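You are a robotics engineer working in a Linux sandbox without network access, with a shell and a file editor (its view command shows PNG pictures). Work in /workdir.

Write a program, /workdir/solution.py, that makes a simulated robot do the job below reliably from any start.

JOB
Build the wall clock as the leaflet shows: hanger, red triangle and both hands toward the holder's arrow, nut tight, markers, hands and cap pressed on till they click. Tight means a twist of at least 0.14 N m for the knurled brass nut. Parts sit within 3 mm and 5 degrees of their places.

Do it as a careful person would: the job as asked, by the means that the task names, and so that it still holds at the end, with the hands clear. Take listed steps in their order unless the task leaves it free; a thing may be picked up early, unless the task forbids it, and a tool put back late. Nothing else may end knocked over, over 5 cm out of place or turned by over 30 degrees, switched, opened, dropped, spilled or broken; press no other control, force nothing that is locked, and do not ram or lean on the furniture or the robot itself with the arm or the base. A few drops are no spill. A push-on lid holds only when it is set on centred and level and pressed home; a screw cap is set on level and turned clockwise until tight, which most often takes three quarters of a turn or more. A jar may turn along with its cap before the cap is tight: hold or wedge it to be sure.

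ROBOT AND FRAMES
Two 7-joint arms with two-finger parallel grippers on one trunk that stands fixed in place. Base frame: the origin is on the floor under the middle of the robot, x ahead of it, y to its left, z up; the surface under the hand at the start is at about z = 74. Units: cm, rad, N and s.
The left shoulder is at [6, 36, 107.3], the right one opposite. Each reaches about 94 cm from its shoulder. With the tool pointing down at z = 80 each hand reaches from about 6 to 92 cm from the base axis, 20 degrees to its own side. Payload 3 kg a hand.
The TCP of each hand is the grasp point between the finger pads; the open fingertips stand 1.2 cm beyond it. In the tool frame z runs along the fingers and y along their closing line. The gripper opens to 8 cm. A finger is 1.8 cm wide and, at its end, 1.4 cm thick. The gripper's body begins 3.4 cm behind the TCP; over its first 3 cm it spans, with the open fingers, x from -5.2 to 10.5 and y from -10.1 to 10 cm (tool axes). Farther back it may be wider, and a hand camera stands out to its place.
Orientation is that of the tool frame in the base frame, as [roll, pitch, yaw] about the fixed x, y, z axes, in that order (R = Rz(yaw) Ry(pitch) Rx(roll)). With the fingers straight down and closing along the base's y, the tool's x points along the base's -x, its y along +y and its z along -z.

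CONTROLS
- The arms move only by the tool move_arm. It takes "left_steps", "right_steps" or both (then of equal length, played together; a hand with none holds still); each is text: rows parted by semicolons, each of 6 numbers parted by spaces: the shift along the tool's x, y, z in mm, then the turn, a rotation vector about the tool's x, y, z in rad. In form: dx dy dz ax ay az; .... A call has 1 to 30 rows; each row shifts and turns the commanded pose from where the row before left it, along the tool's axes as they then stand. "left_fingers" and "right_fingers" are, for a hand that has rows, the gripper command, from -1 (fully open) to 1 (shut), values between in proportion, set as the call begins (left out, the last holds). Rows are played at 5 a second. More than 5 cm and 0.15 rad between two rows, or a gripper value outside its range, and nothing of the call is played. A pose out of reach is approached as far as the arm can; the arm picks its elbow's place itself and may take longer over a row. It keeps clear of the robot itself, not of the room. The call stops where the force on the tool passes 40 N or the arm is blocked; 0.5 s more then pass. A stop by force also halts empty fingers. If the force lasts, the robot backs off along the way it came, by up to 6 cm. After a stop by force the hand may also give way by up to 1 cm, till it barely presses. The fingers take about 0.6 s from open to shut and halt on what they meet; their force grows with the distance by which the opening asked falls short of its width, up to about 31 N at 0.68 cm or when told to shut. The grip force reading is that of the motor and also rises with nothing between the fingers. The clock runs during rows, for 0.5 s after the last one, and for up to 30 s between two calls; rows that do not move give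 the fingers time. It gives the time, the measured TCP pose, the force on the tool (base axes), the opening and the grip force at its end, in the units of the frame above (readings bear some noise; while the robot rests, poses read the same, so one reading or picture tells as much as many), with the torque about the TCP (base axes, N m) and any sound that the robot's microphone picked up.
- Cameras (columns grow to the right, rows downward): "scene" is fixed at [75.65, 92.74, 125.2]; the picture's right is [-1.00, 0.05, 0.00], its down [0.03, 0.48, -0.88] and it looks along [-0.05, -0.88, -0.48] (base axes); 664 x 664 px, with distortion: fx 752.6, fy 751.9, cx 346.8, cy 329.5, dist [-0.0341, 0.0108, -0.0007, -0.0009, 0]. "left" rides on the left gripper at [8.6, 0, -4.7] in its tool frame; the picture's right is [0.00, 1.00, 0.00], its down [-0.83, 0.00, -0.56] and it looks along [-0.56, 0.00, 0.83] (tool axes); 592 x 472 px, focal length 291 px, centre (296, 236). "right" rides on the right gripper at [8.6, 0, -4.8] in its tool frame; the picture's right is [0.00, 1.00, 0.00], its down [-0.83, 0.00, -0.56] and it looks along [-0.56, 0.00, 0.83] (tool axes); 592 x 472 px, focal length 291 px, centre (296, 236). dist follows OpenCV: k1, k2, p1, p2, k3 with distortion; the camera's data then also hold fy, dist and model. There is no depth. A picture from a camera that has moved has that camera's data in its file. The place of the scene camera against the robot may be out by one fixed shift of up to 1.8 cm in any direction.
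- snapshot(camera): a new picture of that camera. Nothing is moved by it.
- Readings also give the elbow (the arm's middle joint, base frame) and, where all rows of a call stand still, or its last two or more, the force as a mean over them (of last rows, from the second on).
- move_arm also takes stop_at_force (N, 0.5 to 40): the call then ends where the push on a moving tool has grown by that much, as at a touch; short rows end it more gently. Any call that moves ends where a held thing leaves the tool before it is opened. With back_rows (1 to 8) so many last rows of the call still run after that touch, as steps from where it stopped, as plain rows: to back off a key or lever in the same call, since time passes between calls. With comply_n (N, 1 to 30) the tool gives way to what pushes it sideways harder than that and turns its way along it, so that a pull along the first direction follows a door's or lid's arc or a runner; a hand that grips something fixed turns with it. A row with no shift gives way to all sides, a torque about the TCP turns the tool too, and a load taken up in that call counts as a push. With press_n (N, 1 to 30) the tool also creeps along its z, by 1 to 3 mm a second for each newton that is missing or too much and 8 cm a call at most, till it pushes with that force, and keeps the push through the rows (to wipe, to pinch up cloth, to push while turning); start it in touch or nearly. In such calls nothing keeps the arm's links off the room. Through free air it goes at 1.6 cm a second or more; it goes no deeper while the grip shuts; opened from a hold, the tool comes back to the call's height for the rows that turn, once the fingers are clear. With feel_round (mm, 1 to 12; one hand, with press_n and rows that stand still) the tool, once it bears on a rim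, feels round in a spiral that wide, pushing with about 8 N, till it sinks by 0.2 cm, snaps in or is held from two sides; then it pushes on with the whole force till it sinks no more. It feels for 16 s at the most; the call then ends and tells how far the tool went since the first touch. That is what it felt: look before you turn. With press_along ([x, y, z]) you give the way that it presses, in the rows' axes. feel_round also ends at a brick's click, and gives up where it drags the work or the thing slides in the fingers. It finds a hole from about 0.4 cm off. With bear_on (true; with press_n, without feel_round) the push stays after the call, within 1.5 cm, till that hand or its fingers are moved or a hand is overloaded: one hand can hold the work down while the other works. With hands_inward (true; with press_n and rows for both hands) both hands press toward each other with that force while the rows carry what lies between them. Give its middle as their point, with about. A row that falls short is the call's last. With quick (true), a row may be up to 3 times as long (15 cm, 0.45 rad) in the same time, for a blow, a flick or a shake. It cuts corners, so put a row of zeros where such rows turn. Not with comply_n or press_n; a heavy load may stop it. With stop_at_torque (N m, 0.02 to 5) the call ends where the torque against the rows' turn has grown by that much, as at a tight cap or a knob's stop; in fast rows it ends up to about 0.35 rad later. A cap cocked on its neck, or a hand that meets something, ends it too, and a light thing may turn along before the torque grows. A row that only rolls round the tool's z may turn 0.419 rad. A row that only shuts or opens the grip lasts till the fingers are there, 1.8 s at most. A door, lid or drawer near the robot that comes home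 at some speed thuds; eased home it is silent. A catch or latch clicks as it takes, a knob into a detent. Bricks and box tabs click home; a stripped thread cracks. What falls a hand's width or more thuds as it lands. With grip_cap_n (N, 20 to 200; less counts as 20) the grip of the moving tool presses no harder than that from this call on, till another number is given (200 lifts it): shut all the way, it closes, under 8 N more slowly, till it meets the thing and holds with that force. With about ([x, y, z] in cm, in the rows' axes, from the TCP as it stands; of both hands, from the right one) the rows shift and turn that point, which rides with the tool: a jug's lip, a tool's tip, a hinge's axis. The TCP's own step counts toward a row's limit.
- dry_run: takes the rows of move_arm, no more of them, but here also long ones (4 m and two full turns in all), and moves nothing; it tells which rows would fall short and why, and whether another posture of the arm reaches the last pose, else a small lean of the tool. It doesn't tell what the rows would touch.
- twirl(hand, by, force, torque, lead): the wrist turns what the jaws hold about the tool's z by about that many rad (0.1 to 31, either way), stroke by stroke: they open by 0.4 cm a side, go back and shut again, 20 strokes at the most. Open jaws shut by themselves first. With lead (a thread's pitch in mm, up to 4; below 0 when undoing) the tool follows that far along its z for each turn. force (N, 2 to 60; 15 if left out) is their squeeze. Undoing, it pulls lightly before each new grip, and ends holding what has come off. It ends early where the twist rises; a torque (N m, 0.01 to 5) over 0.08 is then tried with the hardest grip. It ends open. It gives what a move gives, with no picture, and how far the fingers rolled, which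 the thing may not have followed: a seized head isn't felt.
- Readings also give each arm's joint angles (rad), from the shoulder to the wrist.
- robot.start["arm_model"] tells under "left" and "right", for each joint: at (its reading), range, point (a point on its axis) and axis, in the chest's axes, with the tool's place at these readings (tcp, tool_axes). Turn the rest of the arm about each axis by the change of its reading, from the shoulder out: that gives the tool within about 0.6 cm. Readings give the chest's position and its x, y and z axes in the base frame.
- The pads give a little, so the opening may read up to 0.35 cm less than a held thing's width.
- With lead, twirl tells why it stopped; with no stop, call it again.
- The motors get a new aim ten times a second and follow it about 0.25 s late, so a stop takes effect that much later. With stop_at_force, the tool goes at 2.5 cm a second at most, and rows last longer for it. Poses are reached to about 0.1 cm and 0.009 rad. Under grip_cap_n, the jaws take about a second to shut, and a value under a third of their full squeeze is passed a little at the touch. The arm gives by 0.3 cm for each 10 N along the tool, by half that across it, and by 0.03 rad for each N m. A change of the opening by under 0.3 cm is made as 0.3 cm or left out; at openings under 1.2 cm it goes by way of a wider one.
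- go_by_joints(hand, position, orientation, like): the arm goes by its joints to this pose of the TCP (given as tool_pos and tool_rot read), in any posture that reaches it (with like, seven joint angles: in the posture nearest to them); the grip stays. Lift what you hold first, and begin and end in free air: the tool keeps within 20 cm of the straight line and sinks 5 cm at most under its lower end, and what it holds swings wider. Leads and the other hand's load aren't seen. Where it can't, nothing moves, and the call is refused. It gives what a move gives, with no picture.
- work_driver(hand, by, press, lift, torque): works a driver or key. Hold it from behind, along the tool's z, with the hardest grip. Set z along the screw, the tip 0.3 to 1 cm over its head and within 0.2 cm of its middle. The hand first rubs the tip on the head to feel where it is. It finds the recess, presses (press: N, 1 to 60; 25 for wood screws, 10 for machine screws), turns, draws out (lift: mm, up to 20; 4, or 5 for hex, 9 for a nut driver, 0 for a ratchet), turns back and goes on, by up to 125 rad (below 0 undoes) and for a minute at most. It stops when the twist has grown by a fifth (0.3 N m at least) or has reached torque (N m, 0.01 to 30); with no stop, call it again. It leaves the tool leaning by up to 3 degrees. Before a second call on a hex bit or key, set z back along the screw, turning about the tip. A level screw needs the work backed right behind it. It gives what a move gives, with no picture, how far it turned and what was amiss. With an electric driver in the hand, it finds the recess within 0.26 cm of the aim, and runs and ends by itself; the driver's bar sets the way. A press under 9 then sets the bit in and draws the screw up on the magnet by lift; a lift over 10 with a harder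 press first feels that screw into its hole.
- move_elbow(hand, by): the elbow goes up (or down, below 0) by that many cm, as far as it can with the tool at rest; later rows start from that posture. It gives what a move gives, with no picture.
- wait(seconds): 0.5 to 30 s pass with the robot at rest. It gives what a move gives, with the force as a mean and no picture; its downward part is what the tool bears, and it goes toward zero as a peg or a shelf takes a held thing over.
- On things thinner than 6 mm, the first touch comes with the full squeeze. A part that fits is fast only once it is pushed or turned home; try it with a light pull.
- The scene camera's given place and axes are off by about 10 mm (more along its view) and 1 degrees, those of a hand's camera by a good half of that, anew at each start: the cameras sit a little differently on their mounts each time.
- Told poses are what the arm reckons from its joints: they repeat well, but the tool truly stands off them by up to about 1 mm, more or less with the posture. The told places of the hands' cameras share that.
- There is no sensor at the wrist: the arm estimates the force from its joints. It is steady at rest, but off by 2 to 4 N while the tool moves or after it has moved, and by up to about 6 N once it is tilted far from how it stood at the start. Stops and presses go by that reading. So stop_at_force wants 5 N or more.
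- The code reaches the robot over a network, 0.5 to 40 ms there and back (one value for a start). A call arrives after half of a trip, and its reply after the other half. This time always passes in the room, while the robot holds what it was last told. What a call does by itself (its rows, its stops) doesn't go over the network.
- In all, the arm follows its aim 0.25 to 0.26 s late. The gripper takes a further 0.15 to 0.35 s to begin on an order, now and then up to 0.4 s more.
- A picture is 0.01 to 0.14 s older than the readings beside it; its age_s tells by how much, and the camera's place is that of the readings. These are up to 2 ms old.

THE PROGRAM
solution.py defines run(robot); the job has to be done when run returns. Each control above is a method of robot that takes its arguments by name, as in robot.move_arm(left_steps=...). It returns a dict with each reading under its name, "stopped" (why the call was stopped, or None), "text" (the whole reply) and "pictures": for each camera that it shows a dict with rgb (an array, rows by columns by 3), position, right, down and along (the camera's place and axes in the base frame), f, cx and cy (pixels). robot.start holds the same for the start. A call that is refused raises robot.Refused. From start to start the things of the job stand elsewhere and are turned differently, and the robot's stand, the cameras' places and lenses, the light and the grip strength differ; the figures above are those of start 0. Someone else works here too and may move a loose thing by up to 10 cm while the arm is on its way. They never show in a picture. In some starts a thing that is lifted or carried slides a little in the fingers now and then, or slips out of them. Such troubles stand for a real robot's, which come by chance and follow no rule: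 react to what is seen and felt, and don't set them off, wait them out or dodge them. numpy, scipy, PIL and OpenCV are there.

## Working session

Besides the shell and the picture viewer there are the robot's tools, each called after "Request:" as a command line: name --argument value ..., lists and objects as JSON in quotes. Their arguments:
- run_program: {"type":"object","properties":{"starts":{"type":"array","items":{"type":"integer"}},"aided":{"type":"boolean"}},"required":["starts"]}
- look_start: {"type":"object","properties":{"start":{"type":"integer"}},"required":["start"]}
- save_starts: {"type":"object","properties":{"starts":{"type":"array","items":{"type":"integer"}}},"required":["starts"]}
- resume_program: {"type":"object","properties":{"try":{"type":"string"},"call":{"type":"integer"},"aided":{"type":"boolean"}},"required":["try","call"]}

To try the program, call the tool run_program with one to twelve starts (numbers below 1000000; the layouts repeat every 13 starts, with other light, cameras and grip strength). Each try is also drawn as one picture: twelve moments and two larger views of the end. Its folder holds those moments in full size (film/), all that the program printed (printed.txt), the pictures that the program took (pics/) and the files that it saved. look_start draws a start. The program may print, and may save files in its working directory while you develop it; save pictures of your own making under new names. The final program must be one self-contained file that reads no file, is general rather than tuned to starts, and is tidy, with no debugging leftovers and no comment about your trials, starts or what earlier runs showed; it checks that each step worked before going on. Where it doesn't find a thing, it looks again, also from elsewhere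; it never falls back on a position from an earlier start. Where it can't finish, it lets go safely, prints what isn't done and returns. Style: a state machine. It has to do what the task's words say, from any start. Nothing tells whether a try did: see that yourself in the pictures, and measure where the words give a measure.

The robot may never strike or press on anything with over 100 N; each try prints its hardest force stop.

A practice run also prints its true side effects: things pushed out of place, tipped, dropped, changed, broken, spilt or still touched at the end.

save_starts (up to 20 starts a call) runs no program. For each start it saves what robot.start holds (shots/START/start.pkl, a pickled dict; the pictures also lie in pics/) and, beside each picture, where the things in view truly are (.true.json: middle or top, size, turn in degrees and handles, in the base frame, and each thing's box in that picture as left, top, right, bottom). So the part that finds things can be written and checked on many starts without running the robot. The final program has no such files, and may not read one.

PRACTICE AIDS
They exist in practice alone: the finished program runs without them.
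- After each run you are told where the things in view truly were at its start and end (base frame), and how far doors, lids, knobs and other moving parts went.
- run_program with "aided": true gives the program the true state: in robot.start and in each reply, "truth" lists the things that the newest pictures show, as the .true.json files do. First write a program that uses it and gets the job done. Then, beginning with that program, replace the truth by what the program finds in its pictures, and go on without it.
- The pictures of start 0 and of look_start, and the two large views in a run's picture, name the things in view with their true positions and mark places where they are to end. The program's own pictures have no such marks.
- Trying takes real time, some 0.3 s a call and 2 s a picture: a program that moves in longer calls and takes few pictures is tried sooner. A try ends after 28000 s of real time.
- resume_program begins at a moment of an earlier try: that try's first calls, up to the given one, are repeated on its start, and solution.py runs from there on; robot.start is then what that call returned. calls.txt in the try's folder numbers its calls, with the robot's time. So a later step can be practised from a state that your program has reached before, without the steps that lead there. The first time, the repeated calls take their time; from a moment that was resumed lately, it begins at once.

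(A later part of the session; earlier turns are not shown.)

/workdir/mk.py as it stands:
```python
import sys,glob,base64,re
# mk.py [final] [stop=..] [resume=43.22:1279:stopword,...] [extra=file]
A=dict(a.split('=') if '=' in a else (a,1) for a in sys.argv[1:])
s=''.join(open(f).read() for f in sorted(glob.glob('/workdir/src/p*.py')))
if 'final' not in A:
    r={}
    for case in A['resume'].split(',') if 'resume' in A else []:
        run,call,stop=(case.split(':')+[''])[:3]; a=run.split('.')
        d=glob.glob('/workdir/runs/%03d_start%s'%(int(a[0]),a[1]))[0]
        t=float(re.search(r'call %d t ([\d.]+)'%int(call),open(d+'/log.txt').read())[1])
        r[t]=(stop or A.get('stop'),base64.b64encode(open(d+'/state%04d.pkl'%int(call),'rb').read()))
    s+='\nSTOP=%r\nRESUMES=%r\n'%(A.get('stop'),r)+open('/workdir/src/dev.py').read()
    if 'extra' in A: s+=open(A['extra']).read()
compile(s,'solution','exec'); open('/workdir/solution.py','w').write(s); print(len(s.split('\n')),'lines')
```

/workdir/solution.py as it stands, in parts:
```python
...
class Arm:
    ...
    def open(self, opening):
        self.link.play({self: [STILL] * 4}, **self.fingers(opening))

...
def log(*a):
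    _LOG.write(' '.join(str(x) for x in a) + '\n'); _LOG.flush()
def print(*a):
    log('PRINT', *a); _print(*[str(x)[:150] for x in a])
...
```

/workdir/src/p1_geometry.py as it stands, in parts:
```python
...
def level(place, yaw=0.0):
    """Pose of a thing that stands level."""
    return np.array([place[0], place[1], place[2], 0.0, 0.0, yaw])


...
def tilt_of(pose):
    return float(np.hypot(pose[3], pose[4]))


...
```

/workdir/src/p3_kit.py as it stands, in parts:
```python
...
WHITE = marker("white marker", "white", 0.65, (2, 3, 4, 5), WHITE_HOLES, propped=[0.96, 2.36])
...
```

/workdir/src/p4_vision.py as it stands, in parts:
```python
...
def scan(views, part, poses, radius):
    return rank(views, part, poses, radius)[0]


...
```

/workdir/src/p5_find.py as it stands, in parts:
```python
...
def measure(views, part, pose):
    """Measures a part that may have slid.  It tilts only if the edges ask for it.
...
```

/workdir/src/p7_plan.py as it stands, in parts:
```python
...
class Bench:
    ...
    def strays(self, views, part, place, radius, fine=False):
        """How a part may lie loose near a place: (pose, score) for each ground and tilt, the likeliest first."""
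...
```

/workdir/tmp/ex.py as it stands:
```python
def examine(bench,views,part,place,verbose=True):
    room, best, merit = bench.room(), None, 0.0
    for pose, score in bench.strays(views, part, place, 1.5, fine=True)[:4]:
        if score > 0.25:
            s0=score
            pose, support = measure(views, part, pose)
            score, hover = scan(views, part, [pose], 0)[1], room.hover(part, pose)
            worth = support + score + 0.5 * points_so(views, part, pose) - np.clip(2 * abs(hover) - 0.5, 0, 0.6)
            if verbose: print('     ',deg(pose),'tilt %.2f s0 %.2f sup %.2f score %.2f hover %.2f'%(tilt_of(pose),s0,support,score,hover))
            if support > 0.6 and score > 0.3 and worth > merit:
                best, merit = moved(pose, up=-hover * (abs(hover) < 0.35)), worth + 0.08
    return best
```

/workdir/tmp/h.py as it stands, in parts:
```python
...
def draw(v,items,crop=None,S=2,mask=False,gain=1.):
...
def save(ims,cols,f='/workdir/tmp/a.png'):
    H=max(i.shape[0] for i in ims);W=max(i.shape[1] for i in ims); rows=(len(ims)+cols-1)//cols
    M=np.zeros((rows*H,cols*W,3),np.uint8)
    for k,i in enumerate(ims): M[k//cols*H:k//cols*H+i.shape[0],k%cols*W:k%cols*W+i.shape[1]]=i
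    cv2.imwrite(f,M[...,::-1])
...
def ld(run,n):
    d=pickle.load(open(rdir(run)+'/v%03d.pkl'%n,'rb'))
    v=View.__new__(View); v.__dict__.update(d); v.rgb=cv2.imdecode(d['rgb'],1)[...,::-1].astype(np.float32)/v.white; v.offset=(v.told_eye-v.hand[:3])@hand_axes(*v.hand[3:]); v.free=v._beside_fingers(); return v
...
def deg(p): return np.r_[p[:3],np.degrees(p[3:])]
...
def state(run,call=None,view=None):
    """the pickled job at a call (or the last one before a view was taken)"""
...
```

Request:
run_program --starts '[200,201,202,203,204,205]' --aided true

```text
start 200: the program ran to its end; ended at 2232 s after 1252 calls; force stops 0; side effects: none; picture: runs/097_start200/film.png
truly, at the start (base frame, cm): clock movement middle [86.9, 34.6, 77.4], turned -16.0 degrees; red rubber spacer middle [84.6, -5.6, 75.8], turned -91.0 degrees; blue resin dial middle [64.2, 39.2, 80.5], turned -129.0 degrees; steel washer middle [84.5, -11.6, 75.7], turned -91.0 degrees; knurled brass nut middle [84.5, -17.6, 75.2], turned -91.0 degrees; large gold marker middle [59.1, -1.3, 75.6], turned -87.0 degrees; large gold marker middle [59.3, -5.5, 75.6], turned -87.0 degrees; large gold marker middle [63.5, -1.1, 75.6], turned -87.0 degrees; large gold marker middle [63.7, -5.3, 75.6], turned -87.0 degrees; small white marker middle [59.5, -9.7, 75.6], turned -87.0 degrees; small white marker middle [59.8, -13.9, 75.6], turned -87.0 degrees; small white marker middle [60.0, -18.1, 75.6], turned -87.0 degrees; small white marker middle [60.2, -22.3, 75.6], turned -87.0 degrees; small white marker middle [63.9, -9.5, 75.6], turned -87.0 degrees; small white marker middle [64.1, -13.7, 75.6], turned -87.0 degrees; small white marker middle [64.4, -17.9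, 75.6], turned -87.0 degrees
truly, at the end (base frame, cm): blue resin dial middle [72.9, 15.1, 77.8], turned -91.0 degrees; knurled brass nut middle [73.0, 15.0, 78.9], turned -59.0 degrees; large gold marker middle [72.8, 7.3, 78.5], turned 104.0 degrees; large gold marker middle [80.7, 14.9, 78.5], turned -105.0 degrees; large gold marker middle [65.1, 15.3, 78.5], turned 73.0 degrees; large gold marker middle [73.1, 22.9, 78.5], turned -55.0 degrees; small white marker middle [76.7, 8.3, 78.5], turned -82.0 degrees; small white marker middle [66.3, 19.2, 78.5], turned -24.0 degrees; small white marker middle [66.1, 11.4, 78.5], turned -71.0 degrees; small white marker middle [79.8, 18.9, 78.5], turned -56.0 degrees; small white marker middle [68.9, 8.4, 78.5], turned 26.0 degrees; small white marker middle [69.2, 21.9, 78.5], turned 71.0 degrees; small white marker middle [79.6, 11.1, 78.5], turned -172.0 degrees; small white marker middle [77.0, 21.8, 78.5], turned -55.0 degrees; short hour hand middle [74.8, 15.0, 79.8], turned -92.0 degrees; long minute hand middle [75.8, 15.0, 80.7], turned -91.0 degrees
red spacer: injected drop
red spacer: the red spacer is no longer where it was
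washer: injected drop
nut: injected drop
gold marker: injected drop
gold marker: injected drop
gold marker: the gold marker is no longer where it was
gold marker: injected drop
white marker: injected drop
white marker: injected drop
white marker: the white marker is no longer where it was
white marker: the white marker is no longer where it was
white marker: injected drop
white marker: the white marker is no longer where it was
white marker: injected drop
white marker: injected drop
white marker: injected drop
white marker: the white marker is no longer where it was
white marker: the white marker is no longer where it was
white marker: the white marker is no longer where it was
hour hand: injected drop
minute hand: injected drop
cap: injected drop
the clock is built

start 201: the program ran to its end; ended at 3153 s after 1858 calls; force stops 1, the hardest at 40 N; side effects: none; picture: runs/097_start201/film.png
truly, at the start (base frame, cm): clock movement middle [88.9, 35.9, 77.4], turned -14.0 degrees; red rubber spacer middle [81.8, -10.6, 75.8], turned -93.0 degrees; blue resin dial middle [62.0, 43.3, 80.5], turned -105.0 degrees; steel washer middle [81.5, -16.6, 75.7], turned -93.0 degrees; knurled brass nut middle [81.2, -22.6, 75.2], turned -93.0 degrees; large gold marker middle [59.7, -4.2, 75.6], turned -83.0 degrees; large gold marker middle [60.2, -8.4, 75.6], turned -83.0 degrees; large gold marker middle [64.1, -3.7, 75.6], turned -83.0 degrees; large gold marker middle [64.6, -7.9, 75.6], turned -83.0 degrees; small white marker middle [60.7, -12.6, 75.6], turned -83.0 degrees; small white marker middle [61.2, -16.8, 75.6], turned -83.0 degrees; small white marker middle [61.7, -20.9, 75.6], turned -83.0 degrees; small white marker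 middle [62.1, -25.1, 75.6], turned -83.0 degrees; small white marker middle [65.1, -12.1, 75.6], turned -83.0 degrees; small white marker middle [65.5, -16.3, 75.6], turned -83.0 degrees; small white marker middle [66.0, -20.4, 75.6], turned -83.0 degrees
truly, at the end (base frame, cm): blue resin dial middle [72.9, 15.0, 77.8], turned -90.0 degrees; knurled brass nut middle [73.0, 15.0, 78.9], turned 113.0 degrees; large gold marker middle [65.1, 15.0, 78.5], turned 28.0 degrees; large gold marker middle [73.0, 22.8, 78.5], turned -96.0 degrees; large gold marker middle [72.9, 7.2, 78.5], turned 96.0 degrees; large gold marker middle [80.7, 15.0, 78.5], turned -60.0 degrees; small white marker middle [76.8, 8.2, 78.5], turned -78.0 degrees; small white marker middle [69.0, 8.3, 78.5], turned -73.0 degrees; small white marker middle [66.2, 18.9, 78.5], turned -53.0 degrees; small white marker middle [79.7, 11.1, 78.5], turned -48.0 degrees; small white marker middle [79.7, 18.9, 78.5], turned -102.0 degrees; small white marker middle [66.2, 11.1, 78.5], turned 85.0 degrees; small white marker middle [76.9, 21.7, 78.5], turned -100.0 degrees; small white marker middle [69.1, 21.8, 78.5], turned -48.0 degrees; short hour hand middle [74.9, 15.0, 79.8], turned -91.0 degrees; long minute hand middle [75.9, 15.0, 80.7], turned -91.0 degrees
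red spacer: injected drop
washer: injected drop
washer: the washer is no longer where it was
washer: the washer is not in the fingers
nut: injected drop
nut: it spins without taking the thread, so it is turned over
gold marker: injected drop
gold marker: the gold marker does not go on
gold marker: injected drop
gold marker: injected drop
gold marker: the gold marker is not on its seat
white marker: injected drop
white marker: injected drop
white marker: injected drop
white marker: injected drop
white marker: injected drop
white marker: injected drop
hour hand: injected drop
hour hand: the right arm was stopped: stopped in row 10 (right hand): the held thing left the tool; the commanded pose is now the measured one
hour hand: the hour hand is not in the fingers
hour hand: the right arm was stopped: stopped in row 15 (right hand): the held thing left the tool; the commanded pose is now the measured one
minute hand: injected drop
cap: injected drop
the clock is built

start 202: the program ran to its end; ended at 2106 s after 1186 calls; force stops 0; side effects: none; picture: runs/097_start202/film.png
truly, at the start (base frame, cm): clock movement middle [85.5, 40.0, 77.4], turned -2.0 degrees; red rubber spacer middle [85.2, -5.8, 75.8], turned -86.0 degrees; blue resin dial middle [68.3, 45.7, 80.5], turned -63.0 degrees; steel washer middle [85.5, -11.8, 75.7], turned -86.0 degrees; knurled brass nut middle [85.9, -17.8, 75.2], turned -86.0 degrees; large gold marker middle [66.3, -3.9, 75.6], turned -93.0 degrees; large gold marker middle [66.0, -8.1, 75.6], turned -93.0 degrees; large gold marker middle [70.7, -4.2, 75.6], turned -93.0 degrees; large gold marker middle [70.4, -8.4, 75.6], turned -93.0 degrees; small white marker middle [65.8, -12.3, 75.6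], turned -93.0 degrees; small white marker middle [65.6, -16.5, 75.6], turned -93.0 degrees; small white marker middle [65.3, -20.7, 75.6], turned -93.0 degrees; small white marker middle [65.1, -24.9, 75.6], turned -93.0 degrees; small white marker middle [70.2, -12.6, 75.6], turned -93.0 degrees; small white marker middle [70.0, -16.7, 75.6], turned -93.0 degrees; small white marker middle [69.7, -20.9, 75.6], turned -93.0 degrees
truly, at the end (base frame, cm): blue resin dial middle [73.0, 15.0, 77.8], turned -91.0 degrees; knurled brass nut middle [73.1, 15.0, 78.9], turned -103.0 degrees; large gold marker middle [72.9, 7.2, 78.5], turned -152.0 degrees; large gold marker middle [65.2, 15.1, 78.5], turned -80.0 degrees; large gold marker middle [73.2, 22.8, 78.5], turned 170.0 degrees; large gold marker middle [80.8, 14.9, 78.5], turned -76.0 degrees; small white marker middle [69.0, 8.3, 78.5], turned -76.0 degrees; small white marker middle [76.8, 8.2, 78.5], turned -85.0 degrees; small white marker middle [66.3, 19.0, 78.5], turned -60.0 degrees; small white marker middle [69.2, 21.8, 78.5], turned -27.0 degrees; small white marker middle [79.8, 18.8, 78.5], turned -116.0 degrees; small white marker middle [77.0, 21.7, 78.5], turned -115.0 degrees; small white marker middle [66.2, 11.2, 78.5], turned -65.0 degrees; small white marker middle [79.7, 11.0, 78.5], turned -73.0 degrees; short hour hand middle [74.9, 15.0, 79.8], turned -90.0 degrees; long minute hand middle [75.9, 15.0, 80.7], turned -91.0 degrees
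red spacer: injected drop
washer: injected drop
nut: injected drop
gold marker: injected drop
gold marker: the gold marker is no longer where it was
gold marker: injected drop
gold marker: injected drop
white marker: injected drop
white marker: injected drop
white marker: injected drop
white marker: injected drop
white marker: injected drop
white marker: injected drop
white marker: the left arm was stopped: stopped in row 21 (left hand): the held thing left the tool; the commanded pose is now the measured one
hour hand: injected drop
minute hand: injected drop
cap: injected drop
the clock is built

start 203: the program ran to its end; ended at 2222 s after 1242 calls; force stops 0; side effects: none; picture: runs/097_start203/film.png
truly, at the start (base frame, cm): clock movement middle [86.3, 35.2, 77.4], turned -55.0 degrees; red rubber spacer middle [84.1, -6.6, 75.8], turned -93.0 degrees; blue resin dial middle [66.0, 41.6, 80.5], turned -99.0 degrees; steel washer middle [83.8, -12.6, 75.7], turned -93.0 degrees; knurled brass nut middle [83.5, -18.6, 75.2], turned -93.0 degrees; large gold marker middle [59.5, -5.1, 75.6], turned -74.0 degrees; large gold marker middle [60.7, -9.1, 75.6], turned -74.0 degrees; large gold marker middle [63.8, -3.9, 75.6], turned -74.0 degrees; large gold marker middle [64.9, -7.9, 75.6], turned -74.0 degrees; small white marker middle [61.9, -13.2, 75.6], turned -74.0 degrees; small white marker middle [63.1, -17.2, 75.6], turned -74.0 degrees; small white marker middle [64.3, -21.2, 75.6], turned -74.0 degrees; small white marker middle [65.5, -25.3, 75.6], turned -74.0 degrees; small white marker middle [66.1, -11.9, 75.6], turned -74.0 degrees; small white marker middle [67.3, -16.0, 75.6], turned -74.0 degrees; small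 white marker middle [68.5, -20.0, 75.6], turned -74.0 degrees
truly, at the end (base frame, cm): blue resin dial middle [73.1, 14.9, 77.8], turned -91.0 degrees; knurled brass nut middle [73.1, 15.0, 78.9], turned -69.0 degrees; large gold marker middle [72.9, 7.1, 78.5], turned -80.0 degrees; large gold marker middle [80.9, 14.8, 78.5], turned -42.0 degrees; large gold marker middle [65.3, 15.0, 78.5], turned -60.0 degrees; large gold marker middle [73.2, 22.7, 78.5], turned -41.0 degrees; small white marker middle [79.9, 18.7, 78.5], turned -88.0 degrees; small white marker middle [77.1, 21.6, 78.5], turned -86.0 degrees; small white marker middle [79.7, 10.9, 78.5], turned -94.0 degrees; small white marker middle [66.4, 18.9, 78.5], turned -48.0 degrees; small white marker middle [69.0, 8.2, 78.5], turned -142.0 degrees; small white marker middle [69.3, 21.7, 78.5], turned 50.0 degrees; small white marker middle [76.8, 8.1, 78.5], turned -9.0 degrees; small white marker middle [66.2, 11.1, 78.5], turned -50.0 degrees; short hour hand middle [74.9, 15.0, 79.8], turned -91.0 degrees; long minute hand middle [75.9, 15.0, 80.7], turned -91.0 degrees
red spacer: injected drop
washer: injected drop
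nut: injected drop
gold marker: injected drop
gold marker: injected drop
gold marker: injected drop
white marker: injected drop
white marker: injected drop
white marker: injected drop
white marker: injected drop
white marker: the right arm was stopped: stopped in row 5 (right hand): the force on the tool changed by as much as was asked; the commanded pose now 
white marker: the white marker is not on its seat
white marker: injected drop
white marker: injected drop
white marker: the white marker is no longer where it was
white marker: the white marker is no longer where it was
hour hand: injected drop
minute hand: injected drop
cap: injected drop
the clock is built

start 204: the program ran to its end; ended at 2134 s after 1244 calls; force stops 0; side effects: none; picture: runs/097_start204/film.png
truly, at the start (base frame, cm): clock movement middle [83.4, 43.1, 77.4], turned 16.0 degrees; red rubber spacer middle [81.8, -10.3, 75.8], turned -99.0 degrees; blue resin dial middle [59.2, 44.7, 80.5], turned -100.0 degrees; steel washer middle [80.8, -16.2, 75.7], turned -99.0 degrees; knurled brass nut middle [79.8, -22.2, 75.2], turned -99.0 degrees; large gold marker middle [57.7, -3.9, 75.6], turned -89.0 degrees; large gold marker middle [57.8, -8.1, 75.6], turned -89.0 degrees; large gold marker middle [62.1, -3.8, 75.6], turned -89.0 degrees; large gold marker middle [62.2, -8.0, 75.6], turned -89.0 degrees; small white marker middle [57.9, -12.3, 75.6], turned -89.0 degrees; small white marker middle [58.0, -16.5, 75.6], turned -89.0 degrees; small white marker middle [58.1, -20.7, 75.6], turned -89.0 degrees; small white marker middle [58.2, -24.9, 75.6], turned -89.0 degrees; small white marker middle [62.3, -12.2, 75.6], turned -89.0 degrees; small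 white marker middle [62.4, -16.4, 75.6], turned -89.0 degrees; small white marker middle [62.5, -20.6, 75.6], turned -89.0 degrees
truly, at the end (base frame, cm): blue resin dial middle [73.0, 14.9, 77.8], turned -91.0 degrees; knurled brass nut middle [73.1, 14.9, 78.9], turned -26.0 degrees; large gold marker middle [72.9, 7.1, 78.5], turned -83.0 degrees; large gold marker middle [80.8, 14.8, 78.5], turned -57.0 degrees; large gold marker middle [65.2, 15.0, 78.5], turned 149.0 degrees; large gold marker middle [73.2, 22.7, 78.5], turned -54.0 degrees; small white marker middle [69.2, 21.7, 78.5], turned 29.0 degrees; small white marker middle [79.9, 18.7, 78.5], turned -95.0 degrees; small white marker middle [66.3, 18.9, 78.5], turned 110.0 degrees; small white marker middle [77.0, 21.6, 78.5], turned -56.0 degrees; small white marker middle [69.0, 8.2, 78.5], turned 69.0 degrees; small white marker middle [76.8, 8.1, 78.5], turned -54.0 degrees; small white marker middle [66.2, 11.1, 78.5], turned -65.0 degrees; small white marker middle [79.7, 10.9, 78.5], turned -64.0 degrees; short hour hand middle [74.9, 14.9, 79.8], turned -91.0 degrees; long minute hand middle [75.9, 14.9, 80.7], turned -91.0 degrees
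red spacer: injected drop
washer: injected drop
nut: injected drop
gold marker: injected drop
gold marker: injected drop
gold marker: the gold marker is not on its seat
gold marker: injected drop
white marker: injected drop
white marker: injected drop
white marker: injected drop
white marker: injected drop
white marker: the white marker is no longer where it was
white marker: injected drop
white marker: injected drop
white marker: the white marker is no longer where it was
hour hand: injected drop
minute hand: injected drop
cap: injected drop
the clock is built

start 205: the program ran to its end; ended at 2411 s after 1367 calls; force stops 1, the hardest at 40 N; side effects: none; picture: runs/097_start205/film.png
truly, at the start (base frame, cm): clock movement middle [85.4, 35.6, 77.4], turned -4.0 degrees; red rubber spacer middle [74.9, -11.1, 75.8], turned -91.0 degrees; blue resin dial middle [66.5, 47.3, 80.5], turned -125.0 degrees; steel washer middle [74.8, -17.1, 75.7], turned -91.0 degrees; knurled brass nut middle [74.7, -23.1, 75.2], turned -91.0 degrees; large gold marker middle [58.0, -2.8, 75.6], turned -89.0 degrees; large gold marker middle [58.1, -7.0, 75.6], turned -89.0 degrees; large gold marker middle [62.4, -2.7, 75.6], turned -89.0 degrees; large gold marker middle [62.5, -6.9, 75.6], turned -89.0 degrees; small white marker middle [58.1, -11.2, 75.6], turned -89.0 degrees; small white marker middle [58.1, -15.4, 75.6], turned -89.0 degrees; small white marker middle [58.2, -19.6, 75.6], turned -89.0 degrees; small white marker middle [58.2, -23.8, 75.6], turned -89.0 degrees; small white marker middle [62.5, -11.1, 75.6], turned -89.0 degrees; small white marker middle [62.5, -15.3, 75.6], turned -89.0 degrees; small white marker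 middle [62.6, -19.5, 75.6], turned -89.0 degrees
truly, at the end (base frame, cm): blue resin dial middle [73.0, 15.1, 77.8], turned -91.0 degrees; knurled brass nut middle [73.1, 15.1, 78.9], turned 13.0 degrees; large gold marker middle [72.9, 7.3, 78.5], turned -84.0 degrees; large gold marker middle [80.8, 15.0, 78.5], turned -145.0 degrees; large gold marker middle [65.2, 15.3, 78.5], turned 9.0 degrees; large gold marker middle [73.2, 22.9, 78.5], turned -55.0 degrees; small white marker middle [76.8, 8.3, 78.5], turned -84.0 degrees; small white marker middle [66.3, 19.1, 78.5], turned -74.0 degrees; small white marker middle [69.2, 21.9, 78.5], turned -58.0 degrees; small white marker middle [79.8, 18.9, 78.5], turned -57.0 degrees; small white marker middle [69.0, 8.4, 78.5], turned -79.0 degrees; small white marker middle [66.2, 11.3, 78.5], turned -64.0 degrees; small white marker middle [79.7, 11.1, 78.5], turned 79.0 degrees; small white marker middle [77.0, 21.8, 78.5], turned -55.0 degrees; short hour hand middle [74.9, 15.1, 79.8], turned -90.0 degrees; long minute hand middle [75.9, 15.0, 80.7], turned -91.0 degrees
red spacer: injected drop
washer: injected drop
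washer: the washer is not in the fingers
nut: injected drop
gold marker: injected drop
gold marker: injected drop
gold marker: the right arm fell short
gold marker: injected drop
gold marker: the gold marker is no longer where it was
white marker: injected drop
white marker: injected drop
white marker: the left arm was stopped: stopped in row 4 (left hand): the force on the tool changed by as much as was asked; the commanded pose now li
white marker: injected drop
white marker: injected drop
white marker: injected drop
white marker: injected drop
white marker: the white marker is no longer where it was
hour hand: injected drop
minute hand: injected drop
cap: injected drop
the clock is built
```

```bash
cd /workdir && python mk.py final >/dev/null; md5sum solution.py final_096.py; python - <<'E'
import glob,re
for d in sorted(glob.glob('runs/097_*')):
    L=open(d+'/log.txt').read().split('\n')
    for i,l in enumerate(L):
        if l.startswith('PRINT') and 'no longer' in l:
            j=i
            while not L[j].startswith('STATE pick'): j-=1
            k=j-1
            while not L[k].startswith('STATE'): k-=1
            meas=[re.sub(r'\s+',' ',re.sub(r' d \[[^\]]*\]','',x)) for x in L[k:j] if 'MEAS' in x]
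            fits=[re.sub(r'\s+',' ',re.sub(r' d \[[^\]]*\]','',x)) for x in L[j:i] if 'FIT' in x]
            best=max(meas[-4:],key=lambda m:float(re.findall(r'\] ([\d.]+)',m)[-1])) if meas else ''
            print(d[-3:],l.split(':')[0][6:],'|',best[6:110],'|',fits[-1][15:130])
E
```

```text
b7a051ae0efabdbb3e0f84a1c44979f1  solution.py
b7a051ae0efabdbb3e0f84a1c44979f1  final_096.py
200 red spacer | [37, 38] [ 81.88 -0.92 0.43 -20.05 0. 90. ] 0.93 T spacer [81.9, -0.9, 74.6] -99.0 18 | [39] [ 81.87 -0.91 0.48 -19.88 -2.62 97.5 ] 0.18 
200 gold marker | [108, 109] [ 70.33 2.75 1. -89.23 11.75 82.5 ] 0.84 T marker [70.4, 2.9, 75.0] -178.0 90 | [110] [ 70.35 2.69 0.95 -89.23 11.75 82.5 ] 0.44 T marker [70.4, 2.9, 75.0] -178.0 90
200 white marker | [154, 155] [ 64.71 -8.04 2.82 -0. 179.94 0. ] 0.91 T marker [64.8, -8.1, 76.3] -85.0 0 | [156] [ 64.67 -8.08 2.51 -0. 179.94 0. ] 0.46 T marker [64.8, -8.1, 76.3] -85.0 0
200 white marker | [159, 160] [ 64.72 -8.05 2.83 -0. 179.94 0. ] 0.89 T marker [64.8, -8.1, 76.3] -85.0 0 | [161] [ 64.72 -8.03 2.5 -0. 179.94 0. ] 0.46 T marker [64.8, -8.1, 76.3] -85.0 0
200 white marker | [183, 184] [ 61.48 -10.91 2.81 -0. 179.94 0. ] 0.90 T marker [61.6, -10.9, 76.3] -84.0 0 | [185] [ 61.44 -10.91 2.5 -0. 179.94 0. ] 0.45 T marker [61.6, -10.9, 76.3] -84.0 0
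200 white marker | [227, 228] [ 64.91 -16.25 2.84 -0. 179.94 0. ] 0.89 T marker [65.0, -16.3, 76.3] -85.0 0 | [229] [ 64.83 -16.29 2.5 -0. 179.94 0. ] 0.39 T marker [65.0, -16.3, 76.3] -85.0 0
200 white marker | [232, 233] [ 64.92 -16.26 2.84 -0. 179.94 0. ] 0.91 T marker [65.0, -16.3, 76.3] -85.0 0 | [234] [ 64.86 -16.18 2.5 -0. 179.94 0. ] 0.47 T marker [65.0, -16.3, 76.3] -85.0 0
200 white marker | [243, 244] [ 64.9 -16.27 2.88 -0. 179.94 0. ] 0.90 T marker [65.0, -16.3, 76.3] -85.0 0 | [245] [ 64.98 -16.17 2.5 -0. 179.94 0. ] 0.41 T marker [65.0, -16.3, 76.3] -85.0 0
201 washer | [75, 76] [ 80.27 -11.73 1.15 17.04 2.24 -82.5 ] 0.95 T washer [80.3, -11.8, 75.3] -103.0 24 | [77] [ 80.13 -11.85 1.11 17.04 2.24 -82.5 ] 0.22 
202 gold marker | [117, 118] [ 69.34 0.03 1.63 6.47 180.51 0. ] 0.85 T marker [69.3, 0.1, 74.9] -86.0 0 | [119] [69.32 0.04 0.75 0. 0. 0. ] 0.00 
203 white marker | [222, 223] [ 69.45 -16.63 2.81 -0. 179.94 0. ] 0.83 T marker [69.4, -16.7, 76.3] -72.0 0 | [224] [ 69.52 -16.73 2.51 -0. 179.94 0. ] 0.41 T marker [69.4, -16.7, 76.3] -72.0 0
203 white marker | [227, 228] [ 69.44 -16.65 2.84 -0. 179.94 0. ] 0.88 T marker [69.4, -16.7, 76.3] -72.0 0 | [229] [ 69.38 -16.63 2.5 -0. 179.94 0. ] 0.41 T marker [69.4, -16.7, 76.3] -72.0 0
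204 white marker | [206, 207] [ 62.82 -14.88 2.88 -0. 179.94 0. ] 0.90 T marker [62.8, -14.8, 76.3] -88.0 0 | [208] [ 62.85 -14.86 2.87 -0. 179.94 0. ] 0.67 T marker [62.8, -14.8, 76.3] -88.0 0
204 white marker | [237, 238] [ 62.85 -18.98 2.83 -0. 179.94 0. ] 0.90 T marker [62.8, -18.9, 76.3] -88.0 0 | [239] [ 62.84 -18.88 2.5 -0. 179.94 0. ] 0.44 T marker [62.8, -18.9, 76.3] -88.0 0
205 gold marker |  | [152, 153] [ 61.44 -3.2 1.47 0. 0. -89.49] 0.45 T marker [61.8, -3.4, 76.3] -85.0 0
205 white marker | [273, 274] [ 62.69 -41.78 0.7 -45. -77.94 150. ] 0.74 T marker [62.7, -41.7, 74.7] -119.0 90 | [275] [ 62.62 -41.64 0.65 -45. -77.94 150. ] 0.18 
```

```bash
cd /workdir && cat > tmp/t6.py <<'E'
exec(open('tmp/h.py').read()); exec(open('tmp/ex.py').read())
ims=[]
for run,ns,pl in (('97.200',(154,155),(64.8,-8.1)),('97.203',(222,223),(69.4,-16.7)),('97.204',(237,238),(62.8,-18.9))):
    b=state(run,view=ns[0]).bench; vs=[ld(run,n) for n in ns]; place=level((*pl,1.4))
    b.stock[WHITE]=[p for p in b.stock[WHITE]]
    print(run,[(round(p[2],2),round(tilt_of(p),2),round(s,2)) for p,s in b.strays(vs,WHITE,place,1.5,True)[:7]])
    examine(b,vs,WHITE,place)
    p,s=measure(vs,WHITE,level((*pl,2.15))); print('   upright',deg(p),s,scan(vs,WHITE,[p],0)[1])
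    ims+=[draw(v,[],crop=(level((*pl,2.3)),30),S=4) for v in vs]
save(ims,6)
E
python tmp/t6.py; awk '/LOOK v154/,/LOOK v170/' runs/097_start200/log.txt | grep "STATE\|PRINT\|GRASP\|MOVED" | cut -c1-140
```

```text
97.200 [(np.float64(2.5), 3.14, 0.37), (np.float64(2.25), 0.0, 0.36), (np.float64(2.53), 2.36, 0.33), (np.float64(2.15), 1.57, 0.32), (np.float64(2.03), 0.96, 0.31), (np.float64(2.15), 1.57, 0.3), (np.float64(1.5), 0.0, 0.3)]
      [ 64.712  -8.036   2.822  -0.    179.943   0.   ] tilt 3.14 s0 0.37 sup 0.91 score 0.69 hover 0.32
      [64.723 -8.047  2.09   0.     0.     0.   ] tilt 0.00 s0 0.36 sup 0.91 score 0.47 hover -0.16
      [  64.716   -8.051    2.85  -169.077  -50.556  105.   ] tilt 3.08 s0 0.33 sup 0.89 score 0.69 hover 0.32
      [ 64.835  -8.17    2.198 -54.789 -71.402 142.5  ] tilt 1.57 s0 0.32 sup 0.45 score 0.27 hover 0.05
   upright [64.722 -8.047  2.083  0.     0.     0.   ] 0.9150326797385621 0.4585408568382263
97.203 [(np.float64(2.53), 2.36, 0.37), (np.float64(2.5), 3.14, 0.37), (np.float64(2.03), 0.96, 0.33), (np.float64(2.25), 0.0, 0.31), (np.float64(1.5), 0.0, 0.26), (np.float64(2.15), 1.57, 0.26), (np.float64(2.15), 1.57, 0.24)]
      [  69.458  -16.637    2.859 -157.467   78.643   60.   ] tilt 3.07 s0 0.37 sup 0.78 score 0.58 hover 0.33
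      [ 69.449 -16.629   2.813  -0.    179.943   0.   ] tilt 3.14 s0 0.37 sup 0.83 score 0.59 hover 0.31
      [  69.631  -16.313    2.053   47.635  -27.502 -120.   ] tilt 0.96 s0 0.33 sup 0.48 score 0.32 hover 0.02
      [ 69.461 -16.633   2.082   0.      0.      0.   ] tilt 0.00 s0 0.31 sup 0.76 score 0.39 hover -0.17
   upright [ 69.457 -16.632   2.072   0.      0.      0.   ] 0.7647058823529411 0.3927494287490845
97.204 [(np.float64(2.25), 0.0, 0.45), (np.float64(2.5), 3.14, 0.42), (np.float64(2.53), 2.36, 0.37), (np.float64(2.15), 1.57, 0.33), (np.float64(2.15), 1.57, 0.32), (np.float64(2.03), 0.96, 0.32), (np.float64(1.5), 0.0, 0.28)]
      [ 62.863 -18.983   2.085   0.      0.      0.   ] tilt 0.00 s0 0.45 sup 0.91 score 0.52 hover -0.17
      [ 62.855 -18.978   2.83   -0.    179.943   0.   ] tilt 3.14 s0 0.42 sup 0.90 score 0.70 hover 0.33
      [  62.864  -18.974    2.86   136.587 -111.034 -127.5  ] tilt 3.07 s0 0.37 sup 0.85 score 0.72 hover 0.33
      [ 63.063 -19.143   2.306 -54.789 -71.402 142.5  ] tilt 1.57 s0 0.33 sup 0.49 score 0.31 hover 0.16
   upright [ 62.861 -18.98    2.076   0.      0.      0.   ] 0.9084967320261438 0.5086115598678589
   GRASP right [ 64.99  -7.88   2.93  29.98 -35.57  -0.04] lean after 2.52 w 1.3 2.6 [0. 0. 2.] cpu 1.6
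STATE pick_part white marker call 646 t 1176.1
PRINT white marker: the white marker is no longer where it was
STATE recover white marker call 648 t 1181.9
STATE find_part white marker call 649 t 1183.2
   GRASP right [ 64.99  -8.21   2.93 -29.98 -35.57   0.04] lean after 2.52 w 1.3 2.6 [0. 0. 2.] cpu 1.4
STATE pick_part white marker call 661 t 1202.6
PRINT white marker: the white marker is no longer where it was
STATE recover white marker call 663 t 1207.5
STATE find_part white marker call 664 t 1209.4
```

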